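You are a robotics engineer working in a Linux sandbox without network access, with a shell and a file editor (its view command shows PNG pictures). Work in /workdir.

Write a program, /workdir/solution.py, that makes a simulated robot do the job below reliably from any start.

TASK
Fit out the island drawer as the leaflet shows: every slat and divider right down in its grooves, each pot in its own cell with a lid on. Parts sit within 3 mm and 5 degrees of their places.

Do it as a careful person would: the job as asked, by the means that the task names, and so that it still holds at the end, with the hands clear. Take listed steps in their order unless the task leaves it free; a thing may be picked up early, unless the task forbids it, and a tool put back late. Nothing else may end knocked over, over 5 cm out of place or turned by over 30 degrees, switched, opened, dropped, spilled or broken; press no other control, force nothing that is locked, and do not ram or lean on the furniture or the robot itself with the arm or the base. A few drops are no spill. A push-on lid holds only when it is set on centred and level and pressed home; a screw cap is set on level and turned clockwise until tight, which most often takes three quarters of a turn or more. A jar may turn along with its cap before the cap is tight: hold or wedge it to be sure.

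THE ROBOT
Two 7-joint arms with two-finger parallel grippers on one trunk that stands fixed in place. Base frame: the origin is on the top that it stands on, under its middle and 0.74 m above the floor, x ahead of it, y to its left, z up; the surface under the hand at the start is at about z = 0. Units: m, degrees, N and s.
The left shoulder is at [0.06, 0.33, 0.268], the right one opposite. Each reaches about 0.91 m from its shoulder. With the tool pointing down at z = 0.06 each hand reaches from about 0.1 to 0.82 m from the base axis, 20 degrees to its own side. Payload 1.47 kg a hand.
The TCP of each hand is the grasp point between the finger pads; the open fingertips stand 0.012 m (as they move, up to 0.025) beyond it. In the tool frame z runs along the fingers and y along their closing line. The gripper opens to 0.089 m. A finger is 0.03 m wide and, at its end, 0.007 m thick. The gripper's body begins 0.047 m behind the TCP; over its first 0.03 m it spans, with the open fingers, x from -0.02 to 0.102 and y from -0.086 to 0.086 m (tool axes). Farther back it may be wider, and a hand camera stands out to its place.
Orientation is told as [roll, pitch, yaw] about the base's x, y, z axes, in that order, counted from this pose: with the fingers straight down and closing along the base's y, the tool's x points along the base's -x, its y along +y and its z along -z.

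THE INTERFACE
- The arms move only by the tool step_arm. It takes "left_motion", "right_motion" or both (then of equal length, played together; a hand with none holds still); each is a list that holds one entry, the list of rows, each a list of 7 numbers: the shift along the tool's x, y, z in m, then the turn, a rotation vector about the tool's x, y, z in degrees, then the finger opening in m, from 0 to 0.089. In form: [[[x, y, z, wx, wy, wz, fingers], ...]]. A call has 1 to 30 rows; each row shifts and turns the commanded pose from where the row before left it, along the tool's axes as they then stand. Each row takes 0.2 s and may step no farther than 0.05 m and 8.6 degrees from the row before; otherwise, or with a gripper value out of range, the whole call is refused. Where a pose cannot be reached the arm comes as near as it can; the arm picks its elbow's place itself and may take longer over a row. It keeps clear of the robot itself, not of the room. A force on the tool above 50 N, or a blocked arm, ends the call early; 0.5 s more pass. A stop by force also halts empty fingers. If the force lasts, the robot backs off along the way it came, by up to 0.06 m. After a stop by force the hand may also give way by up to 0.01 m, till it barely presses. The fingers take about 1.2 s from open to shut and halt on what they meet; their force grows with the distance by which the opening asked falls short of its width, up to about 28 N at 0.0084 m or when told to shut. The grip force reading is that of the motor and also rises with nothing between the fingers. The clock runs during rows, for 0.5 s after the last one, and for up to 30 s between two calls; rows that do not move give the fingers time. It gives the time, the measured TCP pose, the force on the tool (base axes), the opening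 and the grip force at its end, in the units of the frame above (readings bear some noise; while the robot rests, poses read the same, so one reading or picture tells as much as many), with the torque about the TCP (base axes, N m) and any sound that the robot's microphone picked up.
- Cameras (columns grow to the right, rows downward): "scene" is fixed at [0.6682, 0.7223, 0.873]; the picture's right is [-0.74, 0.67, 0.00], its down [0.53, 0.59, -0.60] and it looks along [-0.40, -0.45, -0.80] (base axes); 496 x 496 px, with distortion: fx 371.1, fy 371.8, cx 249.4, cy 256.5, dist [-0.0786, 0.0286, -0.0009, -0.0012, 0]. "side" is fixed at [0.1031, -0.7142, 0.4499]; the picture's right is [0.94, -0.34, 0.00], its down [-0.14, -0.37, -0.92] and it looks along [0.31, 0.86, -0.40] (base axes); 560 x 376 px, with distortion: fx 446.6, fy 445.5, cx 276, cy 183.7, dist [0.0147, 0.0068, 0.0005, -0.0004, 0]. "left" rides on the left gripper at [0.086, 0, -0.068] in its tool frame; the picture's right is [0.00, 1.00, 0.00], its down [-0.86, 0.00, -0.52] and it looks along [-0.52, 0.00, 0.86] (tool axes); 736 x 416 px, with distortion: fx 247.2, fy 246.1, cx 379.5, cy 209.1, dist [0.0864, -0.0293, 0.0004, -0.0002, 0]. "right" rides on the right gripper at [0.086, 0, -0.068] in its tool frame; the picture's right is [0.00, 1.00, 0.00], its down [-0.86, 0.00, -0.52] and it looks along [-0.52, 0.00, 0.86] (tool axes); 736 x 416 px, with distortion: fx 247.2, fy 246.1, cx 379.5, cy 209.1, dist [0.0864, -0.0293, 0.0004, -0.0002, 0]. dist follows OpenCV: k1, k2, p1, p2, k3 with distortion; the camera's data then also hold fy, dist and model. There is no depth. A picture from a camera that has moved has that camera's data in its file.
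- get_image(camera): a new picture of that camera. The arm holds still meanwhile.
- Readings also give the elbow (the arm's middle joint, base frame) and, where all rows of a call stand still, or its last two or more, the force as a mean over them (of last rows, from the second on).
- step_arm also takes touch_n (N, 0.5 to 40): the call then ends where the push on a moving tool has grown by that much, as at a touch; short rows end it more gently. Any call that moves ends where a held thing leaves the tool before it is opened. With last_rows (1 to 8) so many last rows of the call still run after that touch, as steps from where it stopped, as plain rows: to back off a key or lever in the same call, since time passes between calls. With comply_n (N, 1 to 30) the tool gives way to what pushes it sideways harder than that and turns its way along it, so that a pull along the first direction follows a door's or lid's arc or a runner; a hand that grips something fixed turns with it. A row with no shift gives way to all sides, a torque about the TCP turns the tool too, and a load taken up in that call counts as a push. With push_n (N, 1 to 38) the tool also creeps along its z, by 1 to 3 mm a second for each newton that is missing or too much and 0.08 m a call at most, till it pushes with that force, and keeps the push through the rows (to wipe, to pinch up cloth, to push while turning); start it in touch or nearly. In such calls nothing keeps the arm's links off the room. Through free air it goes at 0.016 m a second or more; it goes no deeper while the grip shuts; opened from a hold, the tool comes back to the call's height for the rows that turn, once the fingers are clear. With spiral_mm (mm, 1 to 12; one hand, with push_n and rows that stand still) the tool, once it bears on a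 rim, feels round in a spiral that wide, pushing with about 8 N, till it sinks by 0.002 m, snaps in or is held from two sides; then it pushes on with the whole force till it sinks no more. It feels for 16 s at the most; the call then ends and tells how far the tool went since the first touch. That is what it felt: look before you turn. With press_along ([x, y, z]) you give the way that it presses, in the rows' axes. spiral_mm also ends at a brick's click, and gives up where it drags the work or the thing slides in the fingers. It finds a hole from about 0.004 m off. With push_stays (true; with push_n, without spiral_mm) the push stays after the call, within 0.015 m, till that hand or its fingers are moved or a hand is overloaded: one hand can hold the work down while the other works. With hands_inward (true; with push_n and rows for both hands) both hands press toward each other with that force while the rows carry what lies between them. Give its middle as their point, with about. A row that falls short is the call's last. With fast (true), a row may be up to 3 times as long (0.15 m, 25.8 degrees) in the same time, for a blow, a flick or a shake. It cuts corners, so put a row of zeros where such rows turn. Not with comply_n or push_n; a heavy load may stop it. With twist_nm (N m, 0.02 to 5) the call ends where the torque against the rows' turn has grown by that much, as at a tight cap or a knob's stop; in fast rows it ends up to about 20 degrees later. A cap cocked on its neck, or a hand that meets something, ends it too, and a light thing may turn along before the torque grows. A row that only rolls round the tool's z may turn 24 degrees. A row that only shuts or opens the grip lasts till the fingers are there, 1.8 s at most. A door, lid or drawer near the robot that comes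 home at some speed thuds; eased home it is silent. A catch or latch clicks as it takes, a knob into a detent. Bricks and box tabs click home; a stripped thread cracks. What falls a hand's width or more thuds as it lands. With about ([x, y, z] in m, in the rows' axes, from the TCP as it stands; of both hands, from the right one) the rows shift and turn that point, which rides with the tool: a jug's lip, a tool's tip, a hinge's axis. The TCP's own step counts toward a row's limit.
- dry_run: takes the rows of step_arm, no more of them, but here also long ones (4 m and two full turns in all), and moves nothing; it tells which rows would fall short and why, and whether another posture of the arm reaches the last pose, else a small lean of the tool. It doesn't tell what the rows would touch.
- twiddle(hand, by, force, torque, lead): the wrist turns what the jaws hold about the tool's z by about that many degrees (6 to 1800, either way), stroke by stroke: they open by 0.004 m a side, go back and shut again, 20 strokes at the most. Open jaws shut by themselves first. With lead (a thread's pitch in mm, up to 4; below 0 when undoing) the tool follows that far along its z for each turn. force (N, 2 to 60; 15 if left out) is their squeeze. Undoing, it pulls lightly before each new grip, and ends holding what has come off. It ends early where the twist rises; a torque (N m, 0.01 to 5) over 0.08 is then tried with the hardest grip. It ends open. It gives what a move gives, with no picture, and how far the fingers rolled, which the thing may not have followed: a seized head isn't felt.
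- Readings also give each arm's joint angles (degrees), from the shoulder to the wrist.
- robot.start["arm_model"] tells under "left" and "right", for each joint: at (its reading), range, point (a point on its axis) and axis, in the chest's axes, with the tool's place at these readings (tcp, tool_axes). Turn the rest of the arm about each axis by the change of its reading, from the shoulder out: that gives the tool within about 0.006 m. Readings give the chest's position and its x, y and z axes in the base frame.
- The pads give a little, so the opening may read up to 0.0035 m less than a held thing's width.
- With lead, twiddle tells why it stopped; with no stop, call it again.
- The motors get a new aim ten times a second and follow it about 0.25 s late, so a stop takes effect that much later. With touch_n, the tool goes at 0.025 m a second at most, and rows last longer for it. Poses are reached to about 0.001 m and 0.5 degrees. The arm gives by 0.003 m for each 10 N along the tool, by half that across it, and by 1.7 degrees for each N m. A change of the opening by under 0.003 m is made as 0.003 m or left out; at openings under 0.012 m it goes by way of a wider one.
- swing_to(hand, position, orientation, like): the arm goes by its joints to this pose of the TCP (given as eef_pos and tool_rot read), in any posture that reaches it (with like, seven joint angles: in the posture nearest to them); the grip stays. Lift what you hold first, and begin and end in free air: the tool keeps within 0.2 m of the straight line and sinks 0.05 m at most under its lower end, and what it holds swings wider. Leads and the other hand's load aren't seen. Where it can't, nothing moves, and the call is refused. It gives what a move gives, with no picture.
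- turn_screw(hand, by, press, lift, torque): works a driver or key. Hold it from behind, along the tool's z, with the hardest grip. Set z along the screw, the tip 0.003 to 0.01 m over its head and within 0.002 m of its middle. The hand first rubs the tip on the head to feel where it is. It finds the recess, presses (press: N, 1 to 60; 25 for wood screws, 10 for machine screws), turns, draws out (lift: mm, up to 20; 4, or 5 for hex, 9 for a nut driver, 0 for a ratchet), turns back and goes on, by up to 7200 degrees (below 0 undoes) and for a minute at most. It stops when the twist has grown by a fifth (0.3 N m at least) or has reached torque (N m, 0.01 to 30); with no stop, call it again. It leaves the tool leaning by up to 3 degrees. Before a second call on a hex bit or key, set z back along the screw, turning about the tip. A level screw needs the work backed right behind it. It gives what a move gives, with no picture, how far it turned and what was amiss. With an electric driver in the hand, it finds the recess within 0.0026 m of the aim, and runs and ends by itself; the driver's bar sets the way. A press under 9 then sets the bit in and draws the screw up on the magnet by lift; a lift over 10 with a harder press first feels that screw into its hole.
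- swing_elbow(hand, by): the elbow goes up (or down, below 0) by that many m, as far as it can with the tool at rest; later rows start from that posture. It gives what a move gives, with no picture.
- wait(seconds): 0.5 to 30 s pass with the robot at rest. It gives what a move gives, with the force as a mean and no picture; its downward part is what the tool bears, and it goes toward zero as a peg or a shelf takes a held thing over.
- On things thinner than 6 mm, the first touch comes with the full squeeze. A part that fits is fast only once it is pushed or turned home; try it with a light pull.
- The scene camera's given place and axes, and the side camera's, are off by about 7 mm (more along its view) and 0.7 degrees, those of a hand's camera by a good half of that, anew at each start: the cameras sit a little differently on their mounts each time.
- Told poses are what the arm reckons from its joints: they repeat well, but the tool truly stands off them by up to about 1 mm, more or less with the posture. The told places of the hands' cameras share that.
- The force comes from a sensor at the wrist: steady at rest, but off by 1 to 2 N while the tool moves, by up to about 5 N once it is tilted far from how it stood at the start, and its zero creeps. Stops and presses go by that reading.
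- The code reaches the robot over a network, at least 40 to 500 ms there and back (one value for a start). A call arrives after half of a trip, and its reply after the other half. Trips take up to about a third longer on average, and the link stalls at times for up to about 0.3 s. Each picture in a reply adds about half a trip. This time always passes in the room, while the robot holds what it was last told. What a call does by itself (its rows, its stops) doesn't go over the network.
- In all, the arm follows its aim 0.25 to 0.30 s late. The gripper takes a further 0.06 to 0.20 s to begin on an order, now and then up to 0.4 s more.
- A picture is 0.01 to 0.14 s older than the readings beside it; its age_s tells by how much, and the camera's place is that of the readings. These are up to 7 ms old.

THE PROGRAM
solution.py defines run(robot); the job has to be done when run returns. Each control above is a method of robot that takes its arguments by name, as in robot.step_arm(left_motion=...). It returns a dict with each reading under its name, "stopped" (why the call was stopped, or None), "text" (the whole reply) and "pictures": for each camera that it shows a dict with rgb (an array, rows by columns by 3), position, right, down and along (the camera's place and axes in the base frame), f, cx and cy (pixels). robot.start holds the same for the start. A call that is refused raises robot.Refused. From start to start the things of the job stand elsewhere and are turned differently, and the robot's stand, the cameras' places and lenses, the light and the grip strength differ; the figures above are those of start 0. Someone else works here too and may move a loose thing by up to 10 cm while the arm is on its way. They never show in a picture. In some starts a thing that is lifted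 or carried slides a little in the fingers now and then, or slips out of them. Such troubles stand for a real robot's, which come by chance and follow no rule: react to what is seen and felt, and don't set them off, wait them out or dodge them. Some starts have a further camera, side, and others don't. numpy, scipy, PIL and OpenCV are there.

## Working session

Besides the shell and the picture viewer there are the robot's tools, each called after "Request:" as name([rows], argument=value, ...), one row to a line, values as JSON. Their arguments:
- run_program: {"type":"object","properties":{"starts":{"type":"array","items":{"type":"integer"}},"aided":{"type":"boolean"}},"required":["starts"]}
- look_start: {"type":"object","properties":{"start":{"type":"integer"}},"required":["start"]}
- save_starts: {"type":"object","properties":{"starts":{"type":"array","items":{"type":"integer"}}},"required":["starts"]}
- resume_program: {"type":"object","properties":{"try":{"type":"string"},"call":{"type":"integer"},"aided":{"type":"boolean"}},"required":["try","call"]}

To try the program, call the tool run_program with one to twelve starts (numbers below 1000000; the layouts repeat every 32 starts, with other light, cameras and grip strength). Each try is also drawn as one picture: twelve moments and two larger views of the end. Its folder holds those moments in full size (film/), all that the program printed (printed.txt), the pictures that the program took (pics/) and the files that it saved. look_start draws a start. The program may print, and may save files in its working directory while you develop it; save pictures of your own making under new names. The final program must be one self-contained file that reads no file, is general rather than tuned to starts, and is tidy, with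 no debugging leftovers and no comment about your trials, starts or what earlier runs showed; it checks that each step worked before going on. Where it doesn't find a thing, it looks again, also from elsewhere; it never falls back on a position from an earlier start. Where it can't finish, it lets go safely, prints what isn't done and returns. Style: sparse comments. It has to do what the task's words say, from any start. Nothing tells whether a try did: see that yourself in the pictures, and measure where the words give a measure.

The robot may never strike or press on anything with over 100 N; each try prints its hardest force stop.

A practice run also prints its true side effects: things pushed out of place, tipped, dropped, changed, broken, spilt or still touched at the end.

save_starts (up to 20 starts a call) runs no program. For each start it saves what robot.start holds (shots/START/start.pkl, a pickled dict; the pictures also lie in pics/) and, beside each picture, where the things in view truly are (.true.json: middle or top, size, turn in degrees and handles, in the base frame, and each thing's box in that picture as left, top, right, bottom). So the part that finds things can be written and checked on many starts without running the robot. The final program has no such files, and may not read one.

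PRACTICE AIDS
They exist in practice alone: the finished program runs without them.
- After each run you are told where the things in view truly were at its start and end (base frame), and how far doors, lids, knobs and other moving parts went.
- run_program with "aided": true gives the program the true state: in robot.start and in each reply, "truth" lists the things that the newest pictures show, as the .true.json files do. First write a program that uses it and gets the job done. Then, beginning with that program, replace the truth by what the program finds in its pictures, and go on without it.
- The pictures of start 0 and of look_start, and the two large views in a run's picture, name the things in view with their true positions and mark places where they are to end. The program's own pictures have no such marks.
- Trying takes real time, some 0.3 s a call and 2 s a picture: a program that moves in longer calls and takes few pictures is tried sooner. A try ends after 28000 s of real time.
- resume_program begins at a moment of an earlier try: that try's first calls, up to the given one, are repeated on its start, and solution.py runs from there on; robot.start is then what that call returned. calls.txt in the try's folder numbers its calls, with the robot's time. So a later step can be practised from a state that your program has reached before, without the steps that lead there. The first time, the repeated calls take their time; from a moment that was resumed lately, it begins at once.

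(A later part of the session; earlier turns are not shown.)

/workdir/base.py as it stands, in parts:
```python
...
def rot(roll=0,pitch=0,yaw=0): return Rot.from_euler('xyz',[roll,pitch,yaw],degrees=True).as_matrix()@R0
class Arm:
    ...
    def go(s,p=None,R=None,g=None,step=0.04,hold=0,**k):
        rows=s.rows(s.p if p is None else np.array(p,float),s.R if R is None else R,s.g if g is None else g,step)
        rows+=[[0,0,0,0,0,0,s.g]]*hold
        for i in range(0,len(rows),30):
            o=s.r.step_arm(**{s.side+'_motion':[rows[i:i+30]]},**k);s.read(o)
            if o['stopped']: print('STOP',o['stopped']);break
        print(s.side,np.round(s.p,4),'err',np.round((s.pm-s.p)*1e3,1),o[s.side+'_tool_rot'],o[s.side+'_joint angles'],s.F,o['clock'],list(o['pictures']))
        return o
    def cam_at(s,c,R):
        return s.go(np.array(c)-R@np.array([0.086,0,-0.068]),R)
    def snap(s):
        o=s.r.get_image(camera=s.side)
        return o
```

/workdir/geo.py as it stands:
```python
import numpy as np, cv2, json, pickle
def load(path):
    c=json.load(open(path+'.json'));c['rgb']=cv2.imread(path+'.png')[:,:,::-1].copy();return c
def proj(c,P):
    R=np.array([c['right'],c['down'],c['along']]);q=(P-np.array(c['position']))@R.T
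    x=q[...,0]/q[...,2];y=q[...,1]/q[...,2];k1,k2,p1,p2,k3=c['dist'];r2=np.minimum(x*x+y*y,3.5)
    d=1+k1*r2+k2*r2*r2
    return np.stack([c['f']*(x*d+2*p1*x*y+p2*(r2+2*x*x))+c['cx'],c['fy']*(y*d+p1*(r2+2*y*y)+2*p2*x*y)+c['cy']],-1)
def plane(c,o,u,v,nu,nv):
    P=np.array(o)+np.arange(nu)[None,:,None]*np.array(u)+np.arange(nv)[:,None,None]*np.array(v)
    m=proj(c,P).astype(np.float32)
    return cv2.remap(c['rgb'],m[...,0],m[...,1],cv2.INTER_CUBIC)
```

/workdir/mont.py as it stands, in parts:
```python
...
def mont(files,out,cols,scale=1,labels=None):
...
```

View /workdir/tmp/m.png

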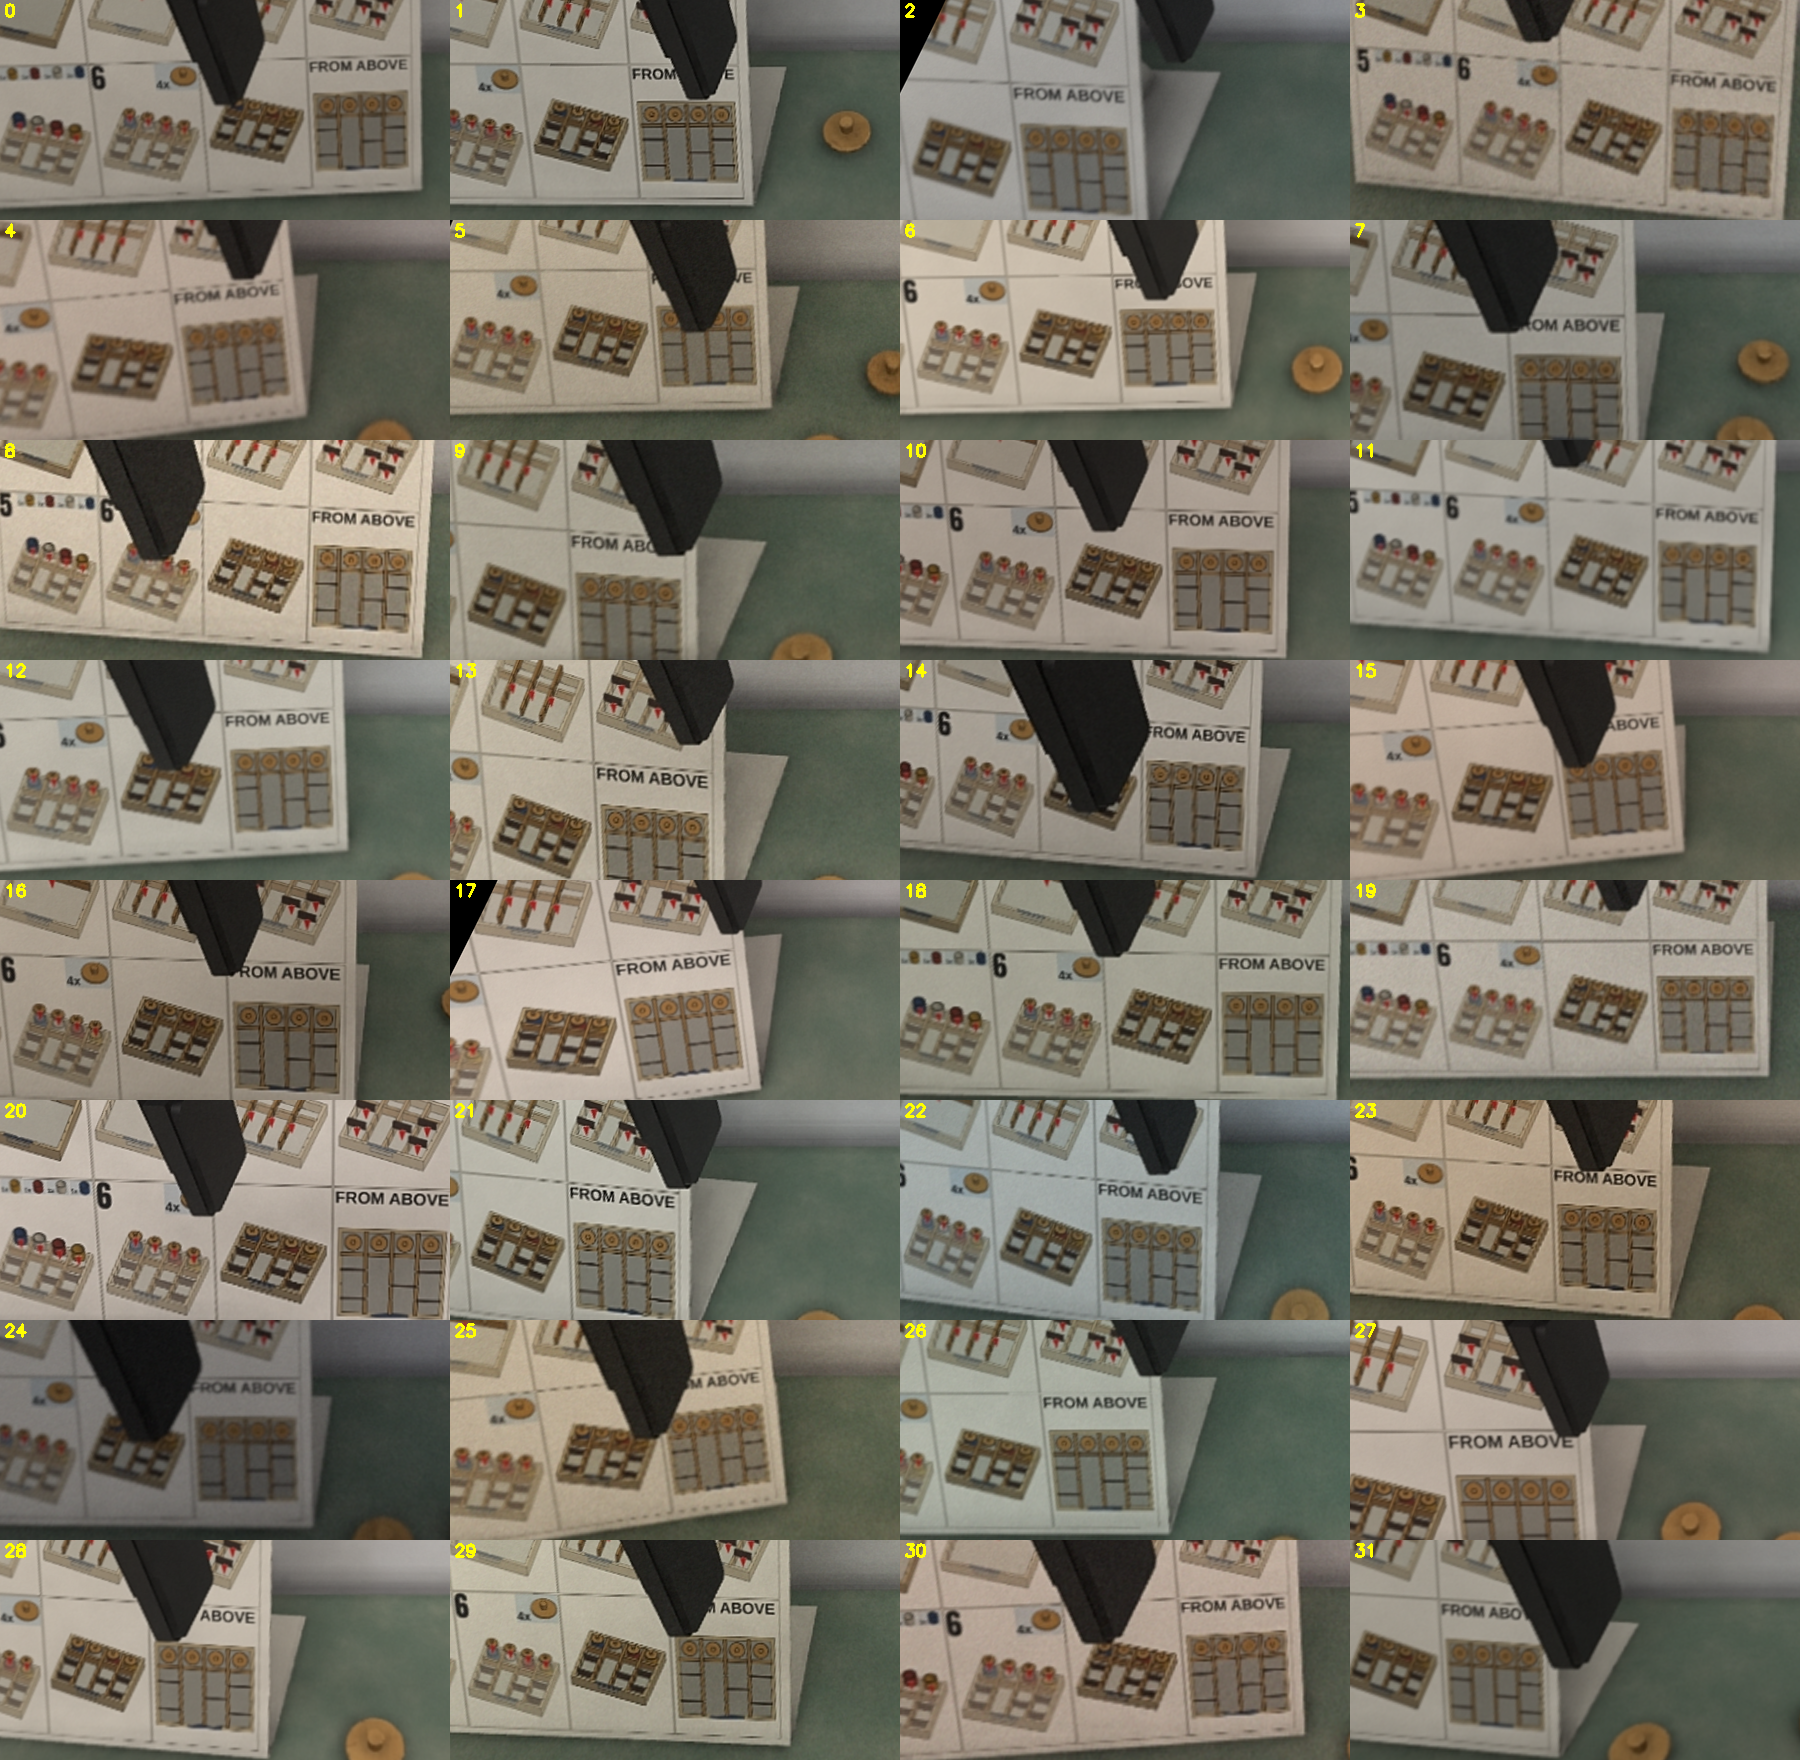

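```bash
cd /workdir && cat base.py > solution.py; cat >> solution.py <<'E'
import time
def run(robot):
    L=Arm(robot,'left');Rr=Arm(robot,'right')
    log=[]
    def view(A,c,R):
        A.cam_at(c,R); A.go(hold=1); o=A.snap(); p=o['pictures'][A.side]
        log.append(dict(p,side=A.side,pm=A.pm,Rm=A.Rm,q=A.o[A.side+'_joint angles'],gap=A.gap))
    Rr.go([0.35,-0.35,0.3],rot(0,0,-90))
    L.go([0.35,0.45,0.3],rot(0,0,-90))
    for yaw in (-90,-135,-180,-225,-270):
        view(L,[0.33,0.25,0.31],rot(0,31,yaw))
        R=rot(0,0,yaw)
        view(L,np.array([0.33,0.25,0.15])+R@[0.12,0,-0.068],R)
    # close-ups of grooves
    L.go([0.33,0.25,0.2],rot(0,0,-270))
    for c,yaw in (([0.36,0.36,0.165],-270),([0.27,0.36,0.165],-270),([0.24,0.25,0.165],-180),([0.36,0.14,0.165],-90),([0.27,0.14,0.165],-90),([0.44,0.3,0.165],-90)):
        view(L,c,rot(0,0,yaw))
    L.go([0.33,0.25,0.2],rot(0,0,-180))
    for c,pitch,yaw in (([0.33,0.55,0.26],31,-180),([0.45,0.55,0.2],0,-180),([0.36,0.5,0.145],0,-180),([0.33,0.72,0.145],0,-90),([0.33,0.6,0.2],20,-90),([0.33,0.42,0.2],0,-270)):
        view(L,c,rot(0,pitch,yaw))
    L.go([0.33,0.25,0.2],rot(0,0,-180))
    for c,pitch,yaw in (([0.28,-0.07,0.17],0,-180),([0.22,0.04,0.17],0,-90),([0.22,-0.2,0.17],0,-270),([0.30,-0.16,0.17],0,-270),([0.42,-0.03,0.2],10,-180),([0.42,-0.1,0.35],20,-180)):
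        view(L,c,rot(0,pitch,yaw))
    L.go([0.33,0.25,0.15],rot(0,0,-180))
    for g in (0.089,0.07,0.054,0.03,0.012,0.0):
        L.go(g=g,hold=3); view(L,[0.416,0.25,0.2],rot(0,0,-180))
    L.go([0.33,0.55,0.25],rot(0,0,-180),0.089)
    for c,pitch,yaw in (([0.295,-0.35,0.10],0,-270),([0.295,-0.40,0.10],0,-270),([0.39,-0.253,0.13],0,-180)):
        Rr.go([0.33,-0.35,0.2],rot(0,0,-180))
        view(Rr,c,rot(0,pitch,yaw))
    pickle.dump(log,open('views.pkl','wb'))
E
```

```text
(no output)
```

Request:
run_program(starts=[1], aided=true)

```text
start 1: the program ran to its end; ended at 184 s after 127 calls; force stops 0; side effects: none; picture: runs/004_start1/film.png
truly, at the start (base frame, m): cross slat middle [0.332, 0.577, 0.025], turned 0.0 degrees; grooved slat middle [0.33, 0.485, 0.025], turned 0.0 degrees; grooved slat middle [0.33, 0.531, 0.025], turned -180.0 degrees; grooved slat middle [0.33, 0.623, 0.025], turned 0.0 degrees; walnut divider middle [0.21, 0.015, 0.024], turned 0.0 degrees; walnut divider middle [0.21, -0.027, 0.024], turned 0.0 degrees; walnut divider middle [0.21, -0.069, 0.024], turned 0.0 degrees; walnut divider middle [0.21, -0.111, 0.024], turned 0.0 degrees; walnut divider middle [0.21, -0.153, 0.024], turned 0.0 degrees; blue spice pot middle [0.471, -0.095, 0.027], turned -56.0 degrees; oak pot lid middle [0.289, -0.218, 0.013], turned 111.0 degrees; white spice pot middle [0.299, 0.012, 0.027], turned -63.0 degrees; oak pot lid middle [0.491, -0.217, 0.013], turned 57.0 degrees; red spice pot middle [0.407, -0.004, 0.027], turned -69.0 degrees; oak pot lid middle [0.491, 0.005, 0.013], turned -15.0 degrees; yellow spice pot middle [0.326, -0.068, 0.027], turned -87.0 degrees
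truly, at the end (base frame, m): cross slat middle [0.332, 0.577, 0.025], turned 0.0 degrees; grooved slat middle [0.33, 0.485, 0.025], turned 0.0 degrees; grooved slat middle [0.33, 0.531, 0.025], turned -180.0 degrees; grooved slat middle [0.33, 0.623, 0.025], turned 0.0 degrees; walnut divider middle [0.21, 0.015, 0.024], turned 0.0 degrees; walnut divider middle [0.21, -0.027, 0.024], turned 0.0 degrees; walnut divider middle [0.21, -0.069, 0.024], turned 0.0 degrees; walnut divider middle [0.21, -0.111, 0.024], turned 0.0 degrees; walnut divider middle [0.21, -0.153, 0.024], turned 0.0 degrees; blue spice pot middle [0.471, -0.095, 0.027], turned -56.0 degrees; oak pot lid middle [0.289, -0.218, 0.013], turned 111.0 degrees; white spice pot middle [0.299, 0.012, 0.027], turned -63.0 degrees; oak pot lid middle [0.491, -0.217, 0.013], turned 57.0 degrees; red spice pot middle [0.407, -0.004, 0.027], turned -69.0 degrees; oak pot lid middle [0.491, 0.005, 0.013], turned -15.0 degrees; yellow spice pot middle [0.326, -0.068, 0.027], turned -87.0 degrees
37.7  -35.6   99.3] [-0.2, 14.3, -137.4] [87.1, -71.6, 5.0, 162.3, -6.0, 98.8, 130.5] [ 0.7  0.  -0.2] 147.7 []
left [0.33  0.25  0.132] err [-237.7  -35.6   99.3] [-0.2, 14.3, -137.4] [87.1, -71.6, 5.0, 162.3, -6.0, 98.8, 130.5] [ 0.7  0.1 -0.3] 148.9 []
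left [0.33  0.25  0.132] err [-237.7  -35.6   99.3] [-0.2, 14.3, -137.4] [87.1, -71.6, 5.0, 162.3, -6.0, 98.8, 130.5] [ 0.7  0.1 -0.2] 151.4 []
left [0.33  0.25  0.132] err [-237.7  -35.6   99.3] [-0.2, 14.3, -137.4] [87.1, -71.6, 5.0, 162.3, -6.0, 98.8, 130.5] [ 0.7  0.  -0.3] 152.4 []
left [0.33  0.25  0.132] err [-237.7  -35.6   99.3] [-0.2, 14.3, -137.4] [87.1, -71.6, 5.0, 162.3, -6.0, 98.8, 130.5] [ 0.6  0.1 -0.3] 153.6 []
left [0.33  0.25  0.132] err [-237.7  -35.6   99.2] [-0.2, 14.3, -137.4] [87.1, -71.6, 5.0, 162.3, -6.0, 98.8, 130.5] [ 0.8  0.1 -0.3] 155.9 []
left [0.33  0.25  0.132] err [-237.7  -35.6   99.2] [-0.2, 14.3, -137.4] [87.1, -71.6, 5.0, 162.3, -6.0, 98.8, 130.5] [ 0.9  0.1 -0.4] 156.9 []
left [0.33  0.25  0.132] err [-237.7  -35.6   99.2] [-0.2, 14.3, -137.4] [87.1, -71.6, 5.0, 162.3, -6.0, 98.8, 130.5] [ 0.6  0.  -0.2] 158.1 []
left [0.33 0.55 0.25] err [-247.9 -327.1  -13. ] [0.1, 14.1, -137.4] [87.8, -74.0, 6.9, 161.8, -4.0, 101.5, 131.2] [ 6.3 -8.7 -1.2] 160.2 []
right [ 0.33 -0.35  0.2 ] err [-0.7  0.2  0.1] [0.1, -0.3, 179.6] [-17.8, -40.6, 12.3, 155.4, 8.7, 65.0, -11.7] [0.2 0.  0.1] 163.4 []
right [ 0.295 -0.264  0.032] err [-1.2  0.1  0.3] [0.1, 0.0, 89.9] [-17.7, -21.7, 44.0, 172.8, 34.1, 27.4, 83.3] [-0.1 -0.1 -0.1] 167.1 []
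right [ 0.295 -0.264  0.032] err [-0.9  0.1  0.6] [0.1, 0.0, 90.0] [-17.7, -21.7, 44.0, 172.8, 34.1, 27.4, 83.2] [ 0.1 -0.1  0.2] 168.3 []
right [ 0.33 -0.35  0.2 ] err [ 0.  -0.7  0.7] [-0.2, 0.1, -180.0] [-11.5, -40.1, 6.3, 155.6, 4.7, 64.3, -8.7] [-0.1 -0.6  0. ] 172.1 []
right [ 0.295 -0.314  0.032] err [-0.9 -0.2  0.5] [0.0, 0.0, 89.6] [-21.7, -22.4, 35.4, 175.0, 29.5, 26.6, 75.2] [-0.4 -0.3 -0.1] 175.5 []
right [ 0.295 -0.314  0.032] err [0.  0.2 0.6] [-0.1, 0.0, 89.7] [-21.7, -22.2, 35.5, 174.9, 29.5, 26.4, 75.2] [ 0.  -0.1  0.1] 176.7 []
right [ 0.33 -0.35  0.2 ] err [-0.1  0.1  1.1] [-0.1, 0.3, -180.0] [-11.0, -40.4, 6.1, 155.8, 4.5, 64.3, -8.3] [ 0.2 -0.3 -0.1] 180.4 []
right [ 0.304 -0.253  0.062] err [-1.3  0.1  0.3] [0.2, -0.1, 179.9] [0.6, -24.6, 21.4, 170.9, 15.8, 33.4, 7.0] [ 0.3 -0.1 -0.1] 182.4 []
right [ 0.304 -0.253  0.062] err [-0.4  0.1  0.7] [0.0, -0.1, 179.9] [0.6, -24.7, 21.2, 170.9, 16.0, 33.4, 6.7] [ 0.3 -0.4  0. ] 183.7 []
```

```bash
cd /workdir && head -40 runs/004_start1/printed.txt | cut -c1-170; ls runs/004_start1
```

```text
right [ 0.35 -0.35  0.3 ] err [-0.4 -0.7  0.1] [0.0, -0.1, -90.2] [3.8, -37.7, -5.7, 137.8, -3.6, 79.7, -90.0] [0.2 0.4 0.2] 3.1 []
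left [0.35 0.45 0.3 ] err [ 0.   0.9 -1.1] [-0.1, -0.1, -90.0] [-26.2, -32.4, 2.8, 134.7, 1.6, 77.8, 65.8] [ 0.   0.  -0.7] 6.3 []
left [0.33   0.2113 0.2074] err [-0.6 -0.5 -0.8] [0.1, 30.9, -89.9] [-21.3, -33.7, 56.3, 140.3, 0.2, 74.9, 116.4] [ 0.4  0.5 -0.2] 8.7 []
left [0.33   0.2113 0.2074] err [-0.2  0.1 -1.1] [0.1, 31.0, -89.9] [-21.4, -33.6, 56.4, 140.3, 0.0, 74.8, 116.4] [0.  0.3 0.1] 10.0 []
left [0.33  0.284 0.15 ] err [-0.5  0.8 -1. ] [0.1, 0.0, -90.0] [-13.6, -37.5, 23.7, 161.0, 17.3, 55.2, 85.5] [-0.1  0.1 -0.2] 12.1 []
left [0.33  0.284 0.15 ] err [-0.4  0.6 -1. ] [0.1, 0.3, -90.0] [-13.6, -37.5, 23.9, 161.0, 17.2, 55.2, 85.8] [ 0.   0.2 -0.2] 13.3 []
left [0.3026 0.2226 0.2074] err [ 0.2 -0.  -0.8] [0.1, 31.1, -135.0] [5.7, -57.1, 40.1, 162.8, 2.8, 59.4, 76.2] [ 0.3 -0.2 -0.2] 16.0 []
left [0.3026 0.2226 0.2074] err [ 0.5  0.5 -1.2] [-0.1, 31.0, -135.0] [5.5, -56.9, 40.0, 162.7, 2.8, 59.3, 76.0] [ 0.3 -0.1 -0.2] 17.3 []
left [0.354 0.274 0.15 ] err [ 0.4  1.  -1. ] [0.1, -0.2, -135.1] [-2.9, -28.8, 13.5, 157.0, 8.5, 51.5, 48.5] [ 0.1  0.1 -0.3] 19.5 []
left [0.354 0.274 0.15 ] err [-0.   0.6 -0.8] [0.1, 0.1, -135.2] [-2.8, -29.1, 13.7, 157.1, 8.4, 51.4, 48.8] [ 0.1  0.2 -0.1] 20.8 []
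left [0.2913 0.25   0.2074] err [ 0.5  0.8 -1.1] [-0.5, 31.3, 179.5] [12.4, -89.2, 24.7, 181.2, 17.1, 57.6, 13.9] [0.3 0.5 0.1] 23.6 []
left [0.2913 0.25   0.2074] err [ 0.4  0.7 -1.2] [-0.2, 31.0, 179.8] [12.2, -88.8, 24.4, 181.0, 17.1, 57.6, 13.8] [ 0.1  0.2 -0.3] 24.8 []
left [0.364 0.25  0.15 ] err [ 0.   0.4 -1.5] [-0.2, -0.1, -179.8] [-6.4, -26.0, 21.2, 154.2, 11.6, 51.0, 5.6] [ 0.3  0.2 -0.4] 27.0 []
left [0.364 0.25  0.15 ] err [ 0.2  0.5 -1.1] [-0.2, 0.1, -179.8] [-6.4, -26.2, 21.2, 154.3, 11.6, 50.9, 5.6] [ 0.2  0.1 -0.2] 28.3 []
left [0.3026 0.2774 0.2074] err [-0.2  0.8 -1.9] [0.0, 31.2, 134.9] [4.3, -75.7, -12.8, 177.8, 11.7, 56.0, -51.2] [ 0.   0.3 -0.1] 31.0 []
left [0.3026 0.2774 0.2074] err [ 0.2  0.6 -1.6] [0.1, 31.0, 135.1] [4.4, -75.4, -12.6, 177.6, 11.8, 55.9, -50.9] [ 0.4  0.1 -0.2] 32.3 []
left [0.354 0.226 0.15 ] err [ 0.2 -0.2 -2.2] [0.1, -0.1, 135.2] [9.4, -25.2, 10.2, 154.9, 5.7, 50.2, -29.9] [-0.1  0.3  0.1] 34.4 []
left [0.354 0.226 0.15 ] err [-0.   0.2 -1.8] [0.1, 0.2, 135.2] [9.4, -25.5, 10.0, 155.1, 5.8, 50.1, -30.0] [ 0.   0.4 -0.1] 35.6 []
left [0.33   0.2887 0.2074] err [ 0.3  0.7 -1.4] [-0.2, 31.2, 89.8] [17.5, -41.0, -29.7, 156.3, 13.4, 64.3, -101.7] [ 0.2 -0.2 -0.4] 38.4 []
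left [0.33   0.2887 0.2074] err [ 0.2  0.6 -1.3] [-0.1, 31.0, 89.9] [17.4, -41.0, -29.6, 156.3, 13.3, 64.4, -101.4] [ 0.2  0.  -0.4] 39.6 []
left [0.33  0.216 0.15 ] err [ 0.2  0.  -2.1] [-0.2, -0.2, 90.1] [19.9, -29.6, 3.2, 158.4, 1.7, 51.0, -68.3] [-0.1 -0.3 -0.3] 41.7 []
left [0.33  0.216 0.15 ] err [ 0.3  0.3 -2. ] [-0.3, 0.0, 90.1] [19.9, -29.8, 3.0, 158.5, 1.8, 50.9, -68.5] [ 0.   0.  -0.3] 43.0 []
left [0.33 0.25 0.2 ] err [-0.3  0.5 -1.7] [-0.3, 0.1, 90.1] [17.4, -37.3, -0.9, 154.6, -0.6, 62.5, -72.9] [ 0.4  0.1 -0.2] 44.7 []
left [0.36  0.446 0.097] err [ 0.   1.  -1.6] [0.0, 0.1, 90.0] [4.2, -16.8, -27.0, 156.9, -11.9, 38.7, -102.5] [0.1 0.  0. ] 46.8 []
left [0.36  0.446 0.097] err [ 0.4  0.8 -2. ] [-0.2, -0.1, 90.0] [4.1, -16.8, -26.9, 157.0, -12.1, 38.4, -102.2] [0.2 0.  0.1] 48.0 []
left [0.27  0.446 0.097] err [ 0.4  0.6 -2.5] [-0.3, -0.1, 90.0] [-7.7, -38.5, -26.7, 171.6, -22.8, 45.8, -102.9] [-0.3  0.2 -0.3] 49.9 []
left [0.27  0.446 0.097] err [ 0.9  0.6 -2.6] [-0.1, -0.1, 90.0] [-7.5, -38.2, -26.6, 171.3, -22.7, 45.9, -102.8] [ 0.1  0.  -0.2] 51.2 []
left [0.154 0.25  0.097] err [50.1 82.5 -1.3] [-0.1, 0.1, 142.6] [46.8, -116.1, -61.7, 181.2, -61.3, 115.4, 10.6] [ 0.2  0.  -0.2] 54.2 []
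left [0.154 0.25  0.097] err [49.8 82.3 -1.7] [0.0, 0.0, 142.6] [46.8, -115.9, -61.8, 181.2, -61.3, 115.3, 10.6] [-0.3  0.2 -0.1] 55.4 []
left [0.36  0.054 0.097] err [-111.7   -2.7   -1.1] [0.1, -0.2, -127.5] [126.9, -37.4, -73.1, 151.2, -47.2, 52.2, 143.7] [ 0.3  0.1 -0.2] 59.3 []
left [0.36  0.054 0.097] err [-111.7   -2.7   -1.2] [0.1, -0.1, -127.5] [126.9, -37.4, -73.1, 151.1, -47.2, 52.2, 143.7] [ 0.2  0.  -0.1] 60.6 []
left [0.27  0.054 0.097] err [-93.9  52.9  -2. ] [0.0, 0.0, -127.5] [111.7, -50.2, -56.5, 166.6, -48.8, 58.3, 151.1] [ 0.2 -0.2  0.1] 62.5 []
left [0.27  0.054 0.097] err [-93.3  52.4  -1.8] [-0.2, 0.0, -127.4] [111.9, -50.0, -56.8, 166.3, -48.6, 58.4, 150.9] [ 0.1  0.  -0.1] 63.8 []
left [0.44  0.214 0.097] err [-30.3 -83.7  -2.1] [-0.3, -0.2, -127.5] [121.9, -44.6, -88.7, 136.8, -54.2, 59.7, 121.7] [ 0.  -0.4 -0.1] 66.3 []
left [0.44  0.214 0.097] err [-31.  -83.7  -2.1] [-0.2, 0.0, -127.5] [121.8, -44.5, -88.5, 137.1, -54.4, 59.5, 121.9] [ 0.1 -0.2 -0.1] 67.6 []
left [0.33 0.25 0.2 ] err [ 14.3 -24.7  -1.1] [0.0, 0.2, 142.4] [97.7, -73.0, -56.9, 145.7, -53.4, 92.9, 32.0] [ 0.  -0.1 -0.4] 71.3 []
left [0.2913 0.55   0.1574] err [205.  -62.4  -1.6] [0.0, 31.0, 142.6] [67.1, -97.2, -77.5, 132.5, -77.3, 74.6, -18.3] [ 0.3  0.  -0.1] 73.8 []
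left [0.2913 0.55   0.1574] err [204.4 -63.   -1.6] [-0.1, 31.0, 142.6] [66.9, -97.2, -77.5, 132.8, -77.3, 74.6, -18.2] [ 0.2  0.2 -0.2] 75.1 []
left [0.364 0.55  0.132] err [ 189.3 -107.5   -1.7] [0.1, -0.2, 142.6] [99.9, -75.5, -82.8, 110.7, -73.8, 91.6, -5.7] [0.  0.2 0.1] 78.0 []
left [0.364 0.55  0.132] err [ 189.  -107.5   -1.8] [0.1, -0.2, 142.6] [99.8, -75.5, -82.8, 110.8, -73.8, 91.6, -5.6] [-0.2  0.2  0. ] 80.0 []
calls.txt
film
film.png
pics
printed.txt
solution.py
views.pkl
```

```bash
cd /workdir && python3 -c "
from geo import *;from mont import *
V=pickle.load(open('runs/004_start1/views.pkl','rb'));print(len(V))
mont([V[k]['rgb'][:,:,::-1] for k in (0,1,5,10,11,31,34,35)],'tmp/m.png',2,1.25,labels=(0,1,5,10,11,31,34,35))
for v in V[:12]+V[-3:]:
    Rc=np.array([v['right'],v['down'],v['along']]).T
    print(np.round(v['Rm'].T@(v['position']-v['pm']),4),np.round(v['Rm'].T@Rc,4).ravel(),v['age_s'])
"
```

```text
37
[ 0.0863  0.0003 -0.0671] [-5.000e-04 -8.556e-01 -5.176e-01  1.000e+00  4.000e-04 -1.400e-03
  1.300e-03 -5.176e-01  8.556e-01] 0.022
[ 0.087   0.0003 -0.067 ] [-1.300e-03 -8.555e-01 -5.178e-01  1.000e+00 -1.300e-03 -4.000e-04
 -4.000e-04 -5.178e-01  8.555e-01] 0.029
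[ 0.0864 -0.0002 -0.067 ] [-1.400e-03 -8.554e-01 -5.179e-01  1.000e+00 -1.500e-03 -2.000e-04
 -6.000e-04 -5.179e-01  8.554e-01] 0.029
[ 0.0865 -0.0002 -0.0671] [-3.000e-04 -8.558e-01 -5.173e-01  1.000e+00 -1.000e-04 -7.000e-04
  5.000e-04 -5.173e-01  8.558e-01] 0.03
[ 0.0862 -0.0004 -0.0674] [-1.200e-03 -8.555e-01 -5.178e-01  1.000e+00 -1.400e-03 -0.000e+00
 -7.000e-04 -5.178e-01  8.555e-01] 0.053
[ 0.0868 -0.0004 -0.0669] [-7.000e-04 -8.554e-01 -5.180e-01  1.000e+00 -1.000e-03  1.000e-04
 -6.000e-04 -5.180e-01  8.554e-01] 0.05
[ 0.0861 -0.0001 -0.0673] [-6.000e-04 -8.558e-01 -5.175e-01  1.000e+00 -7.000e-04  1.000e-04
 -5.000e-04 -5.173e-01  8.557e-01] 0.03
[ 0.0865 -0.0003 -0.067 ] [-9.000e-04 -8.555e-01 -5.178e-01  1.000e+00 -8.000e-04 -6.000e-04
 -1.000e-04 -5.178e-01  8.555e-01] 0.051
[ 0.0858 -0.0003 -0.0674] [ 3.000e-04 -8.561e-01 -5.168e-01  1.000e+00 -1.000e-04  6.000e-04
 -5.000e-04 -5.168e-01  8.561e-01] 0.027
[ 0.0863 -0.     -0.0671] [-9.000e-04 -8.563e-01 -5.164e-01  1.000e+00 -7.000e-04 -6.000e-04
  2.000e-04 -5.165e-01  8.563e-01] 0.027
[ 0.0863 -0.     -0.0675] [-9.00e-04 -8.56e-01 -5.17e-01  1.00e+00 -1.30e-03  6.00e-04 -1.10e-03
 -5.17e-01  8.56e-01] 0.026
[ 0.0863 -0.     -0.0672] [-4.000e-04 -8.559e-01 -5.171e-01  1.000e+00 -4.000e-04 -2.000e-04
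 -0.000e+00 -5.171e-01  8.559e-01] 0.038
[ 0.0868 -0.0001 -0.0671] [-2.000e-04 -8.556e-01 -5.176e-01  1.000e+00 -5.000e-04  4.000e-04
 -7.000e-04 -5.176e-01  8.556e-01] 0.038
[ 0.0863 -0.0001 -0.0672] [-1.000e-04 -8.558e-01 -5.173e-01  1.000e+00 -3.000e-04  6.000e-04
 -7.000e-04 -5.173e-01  8.558e-01] 0.044
[ 0.0865 -0.0002 -0.0672] [-1.100e-03 -8.559e-01 -5.170e-01  1.000e+00 -8.000e-04 -8.000e-04
  2.000e-04 -5.170e-01  8.559e-01] 0.042
```

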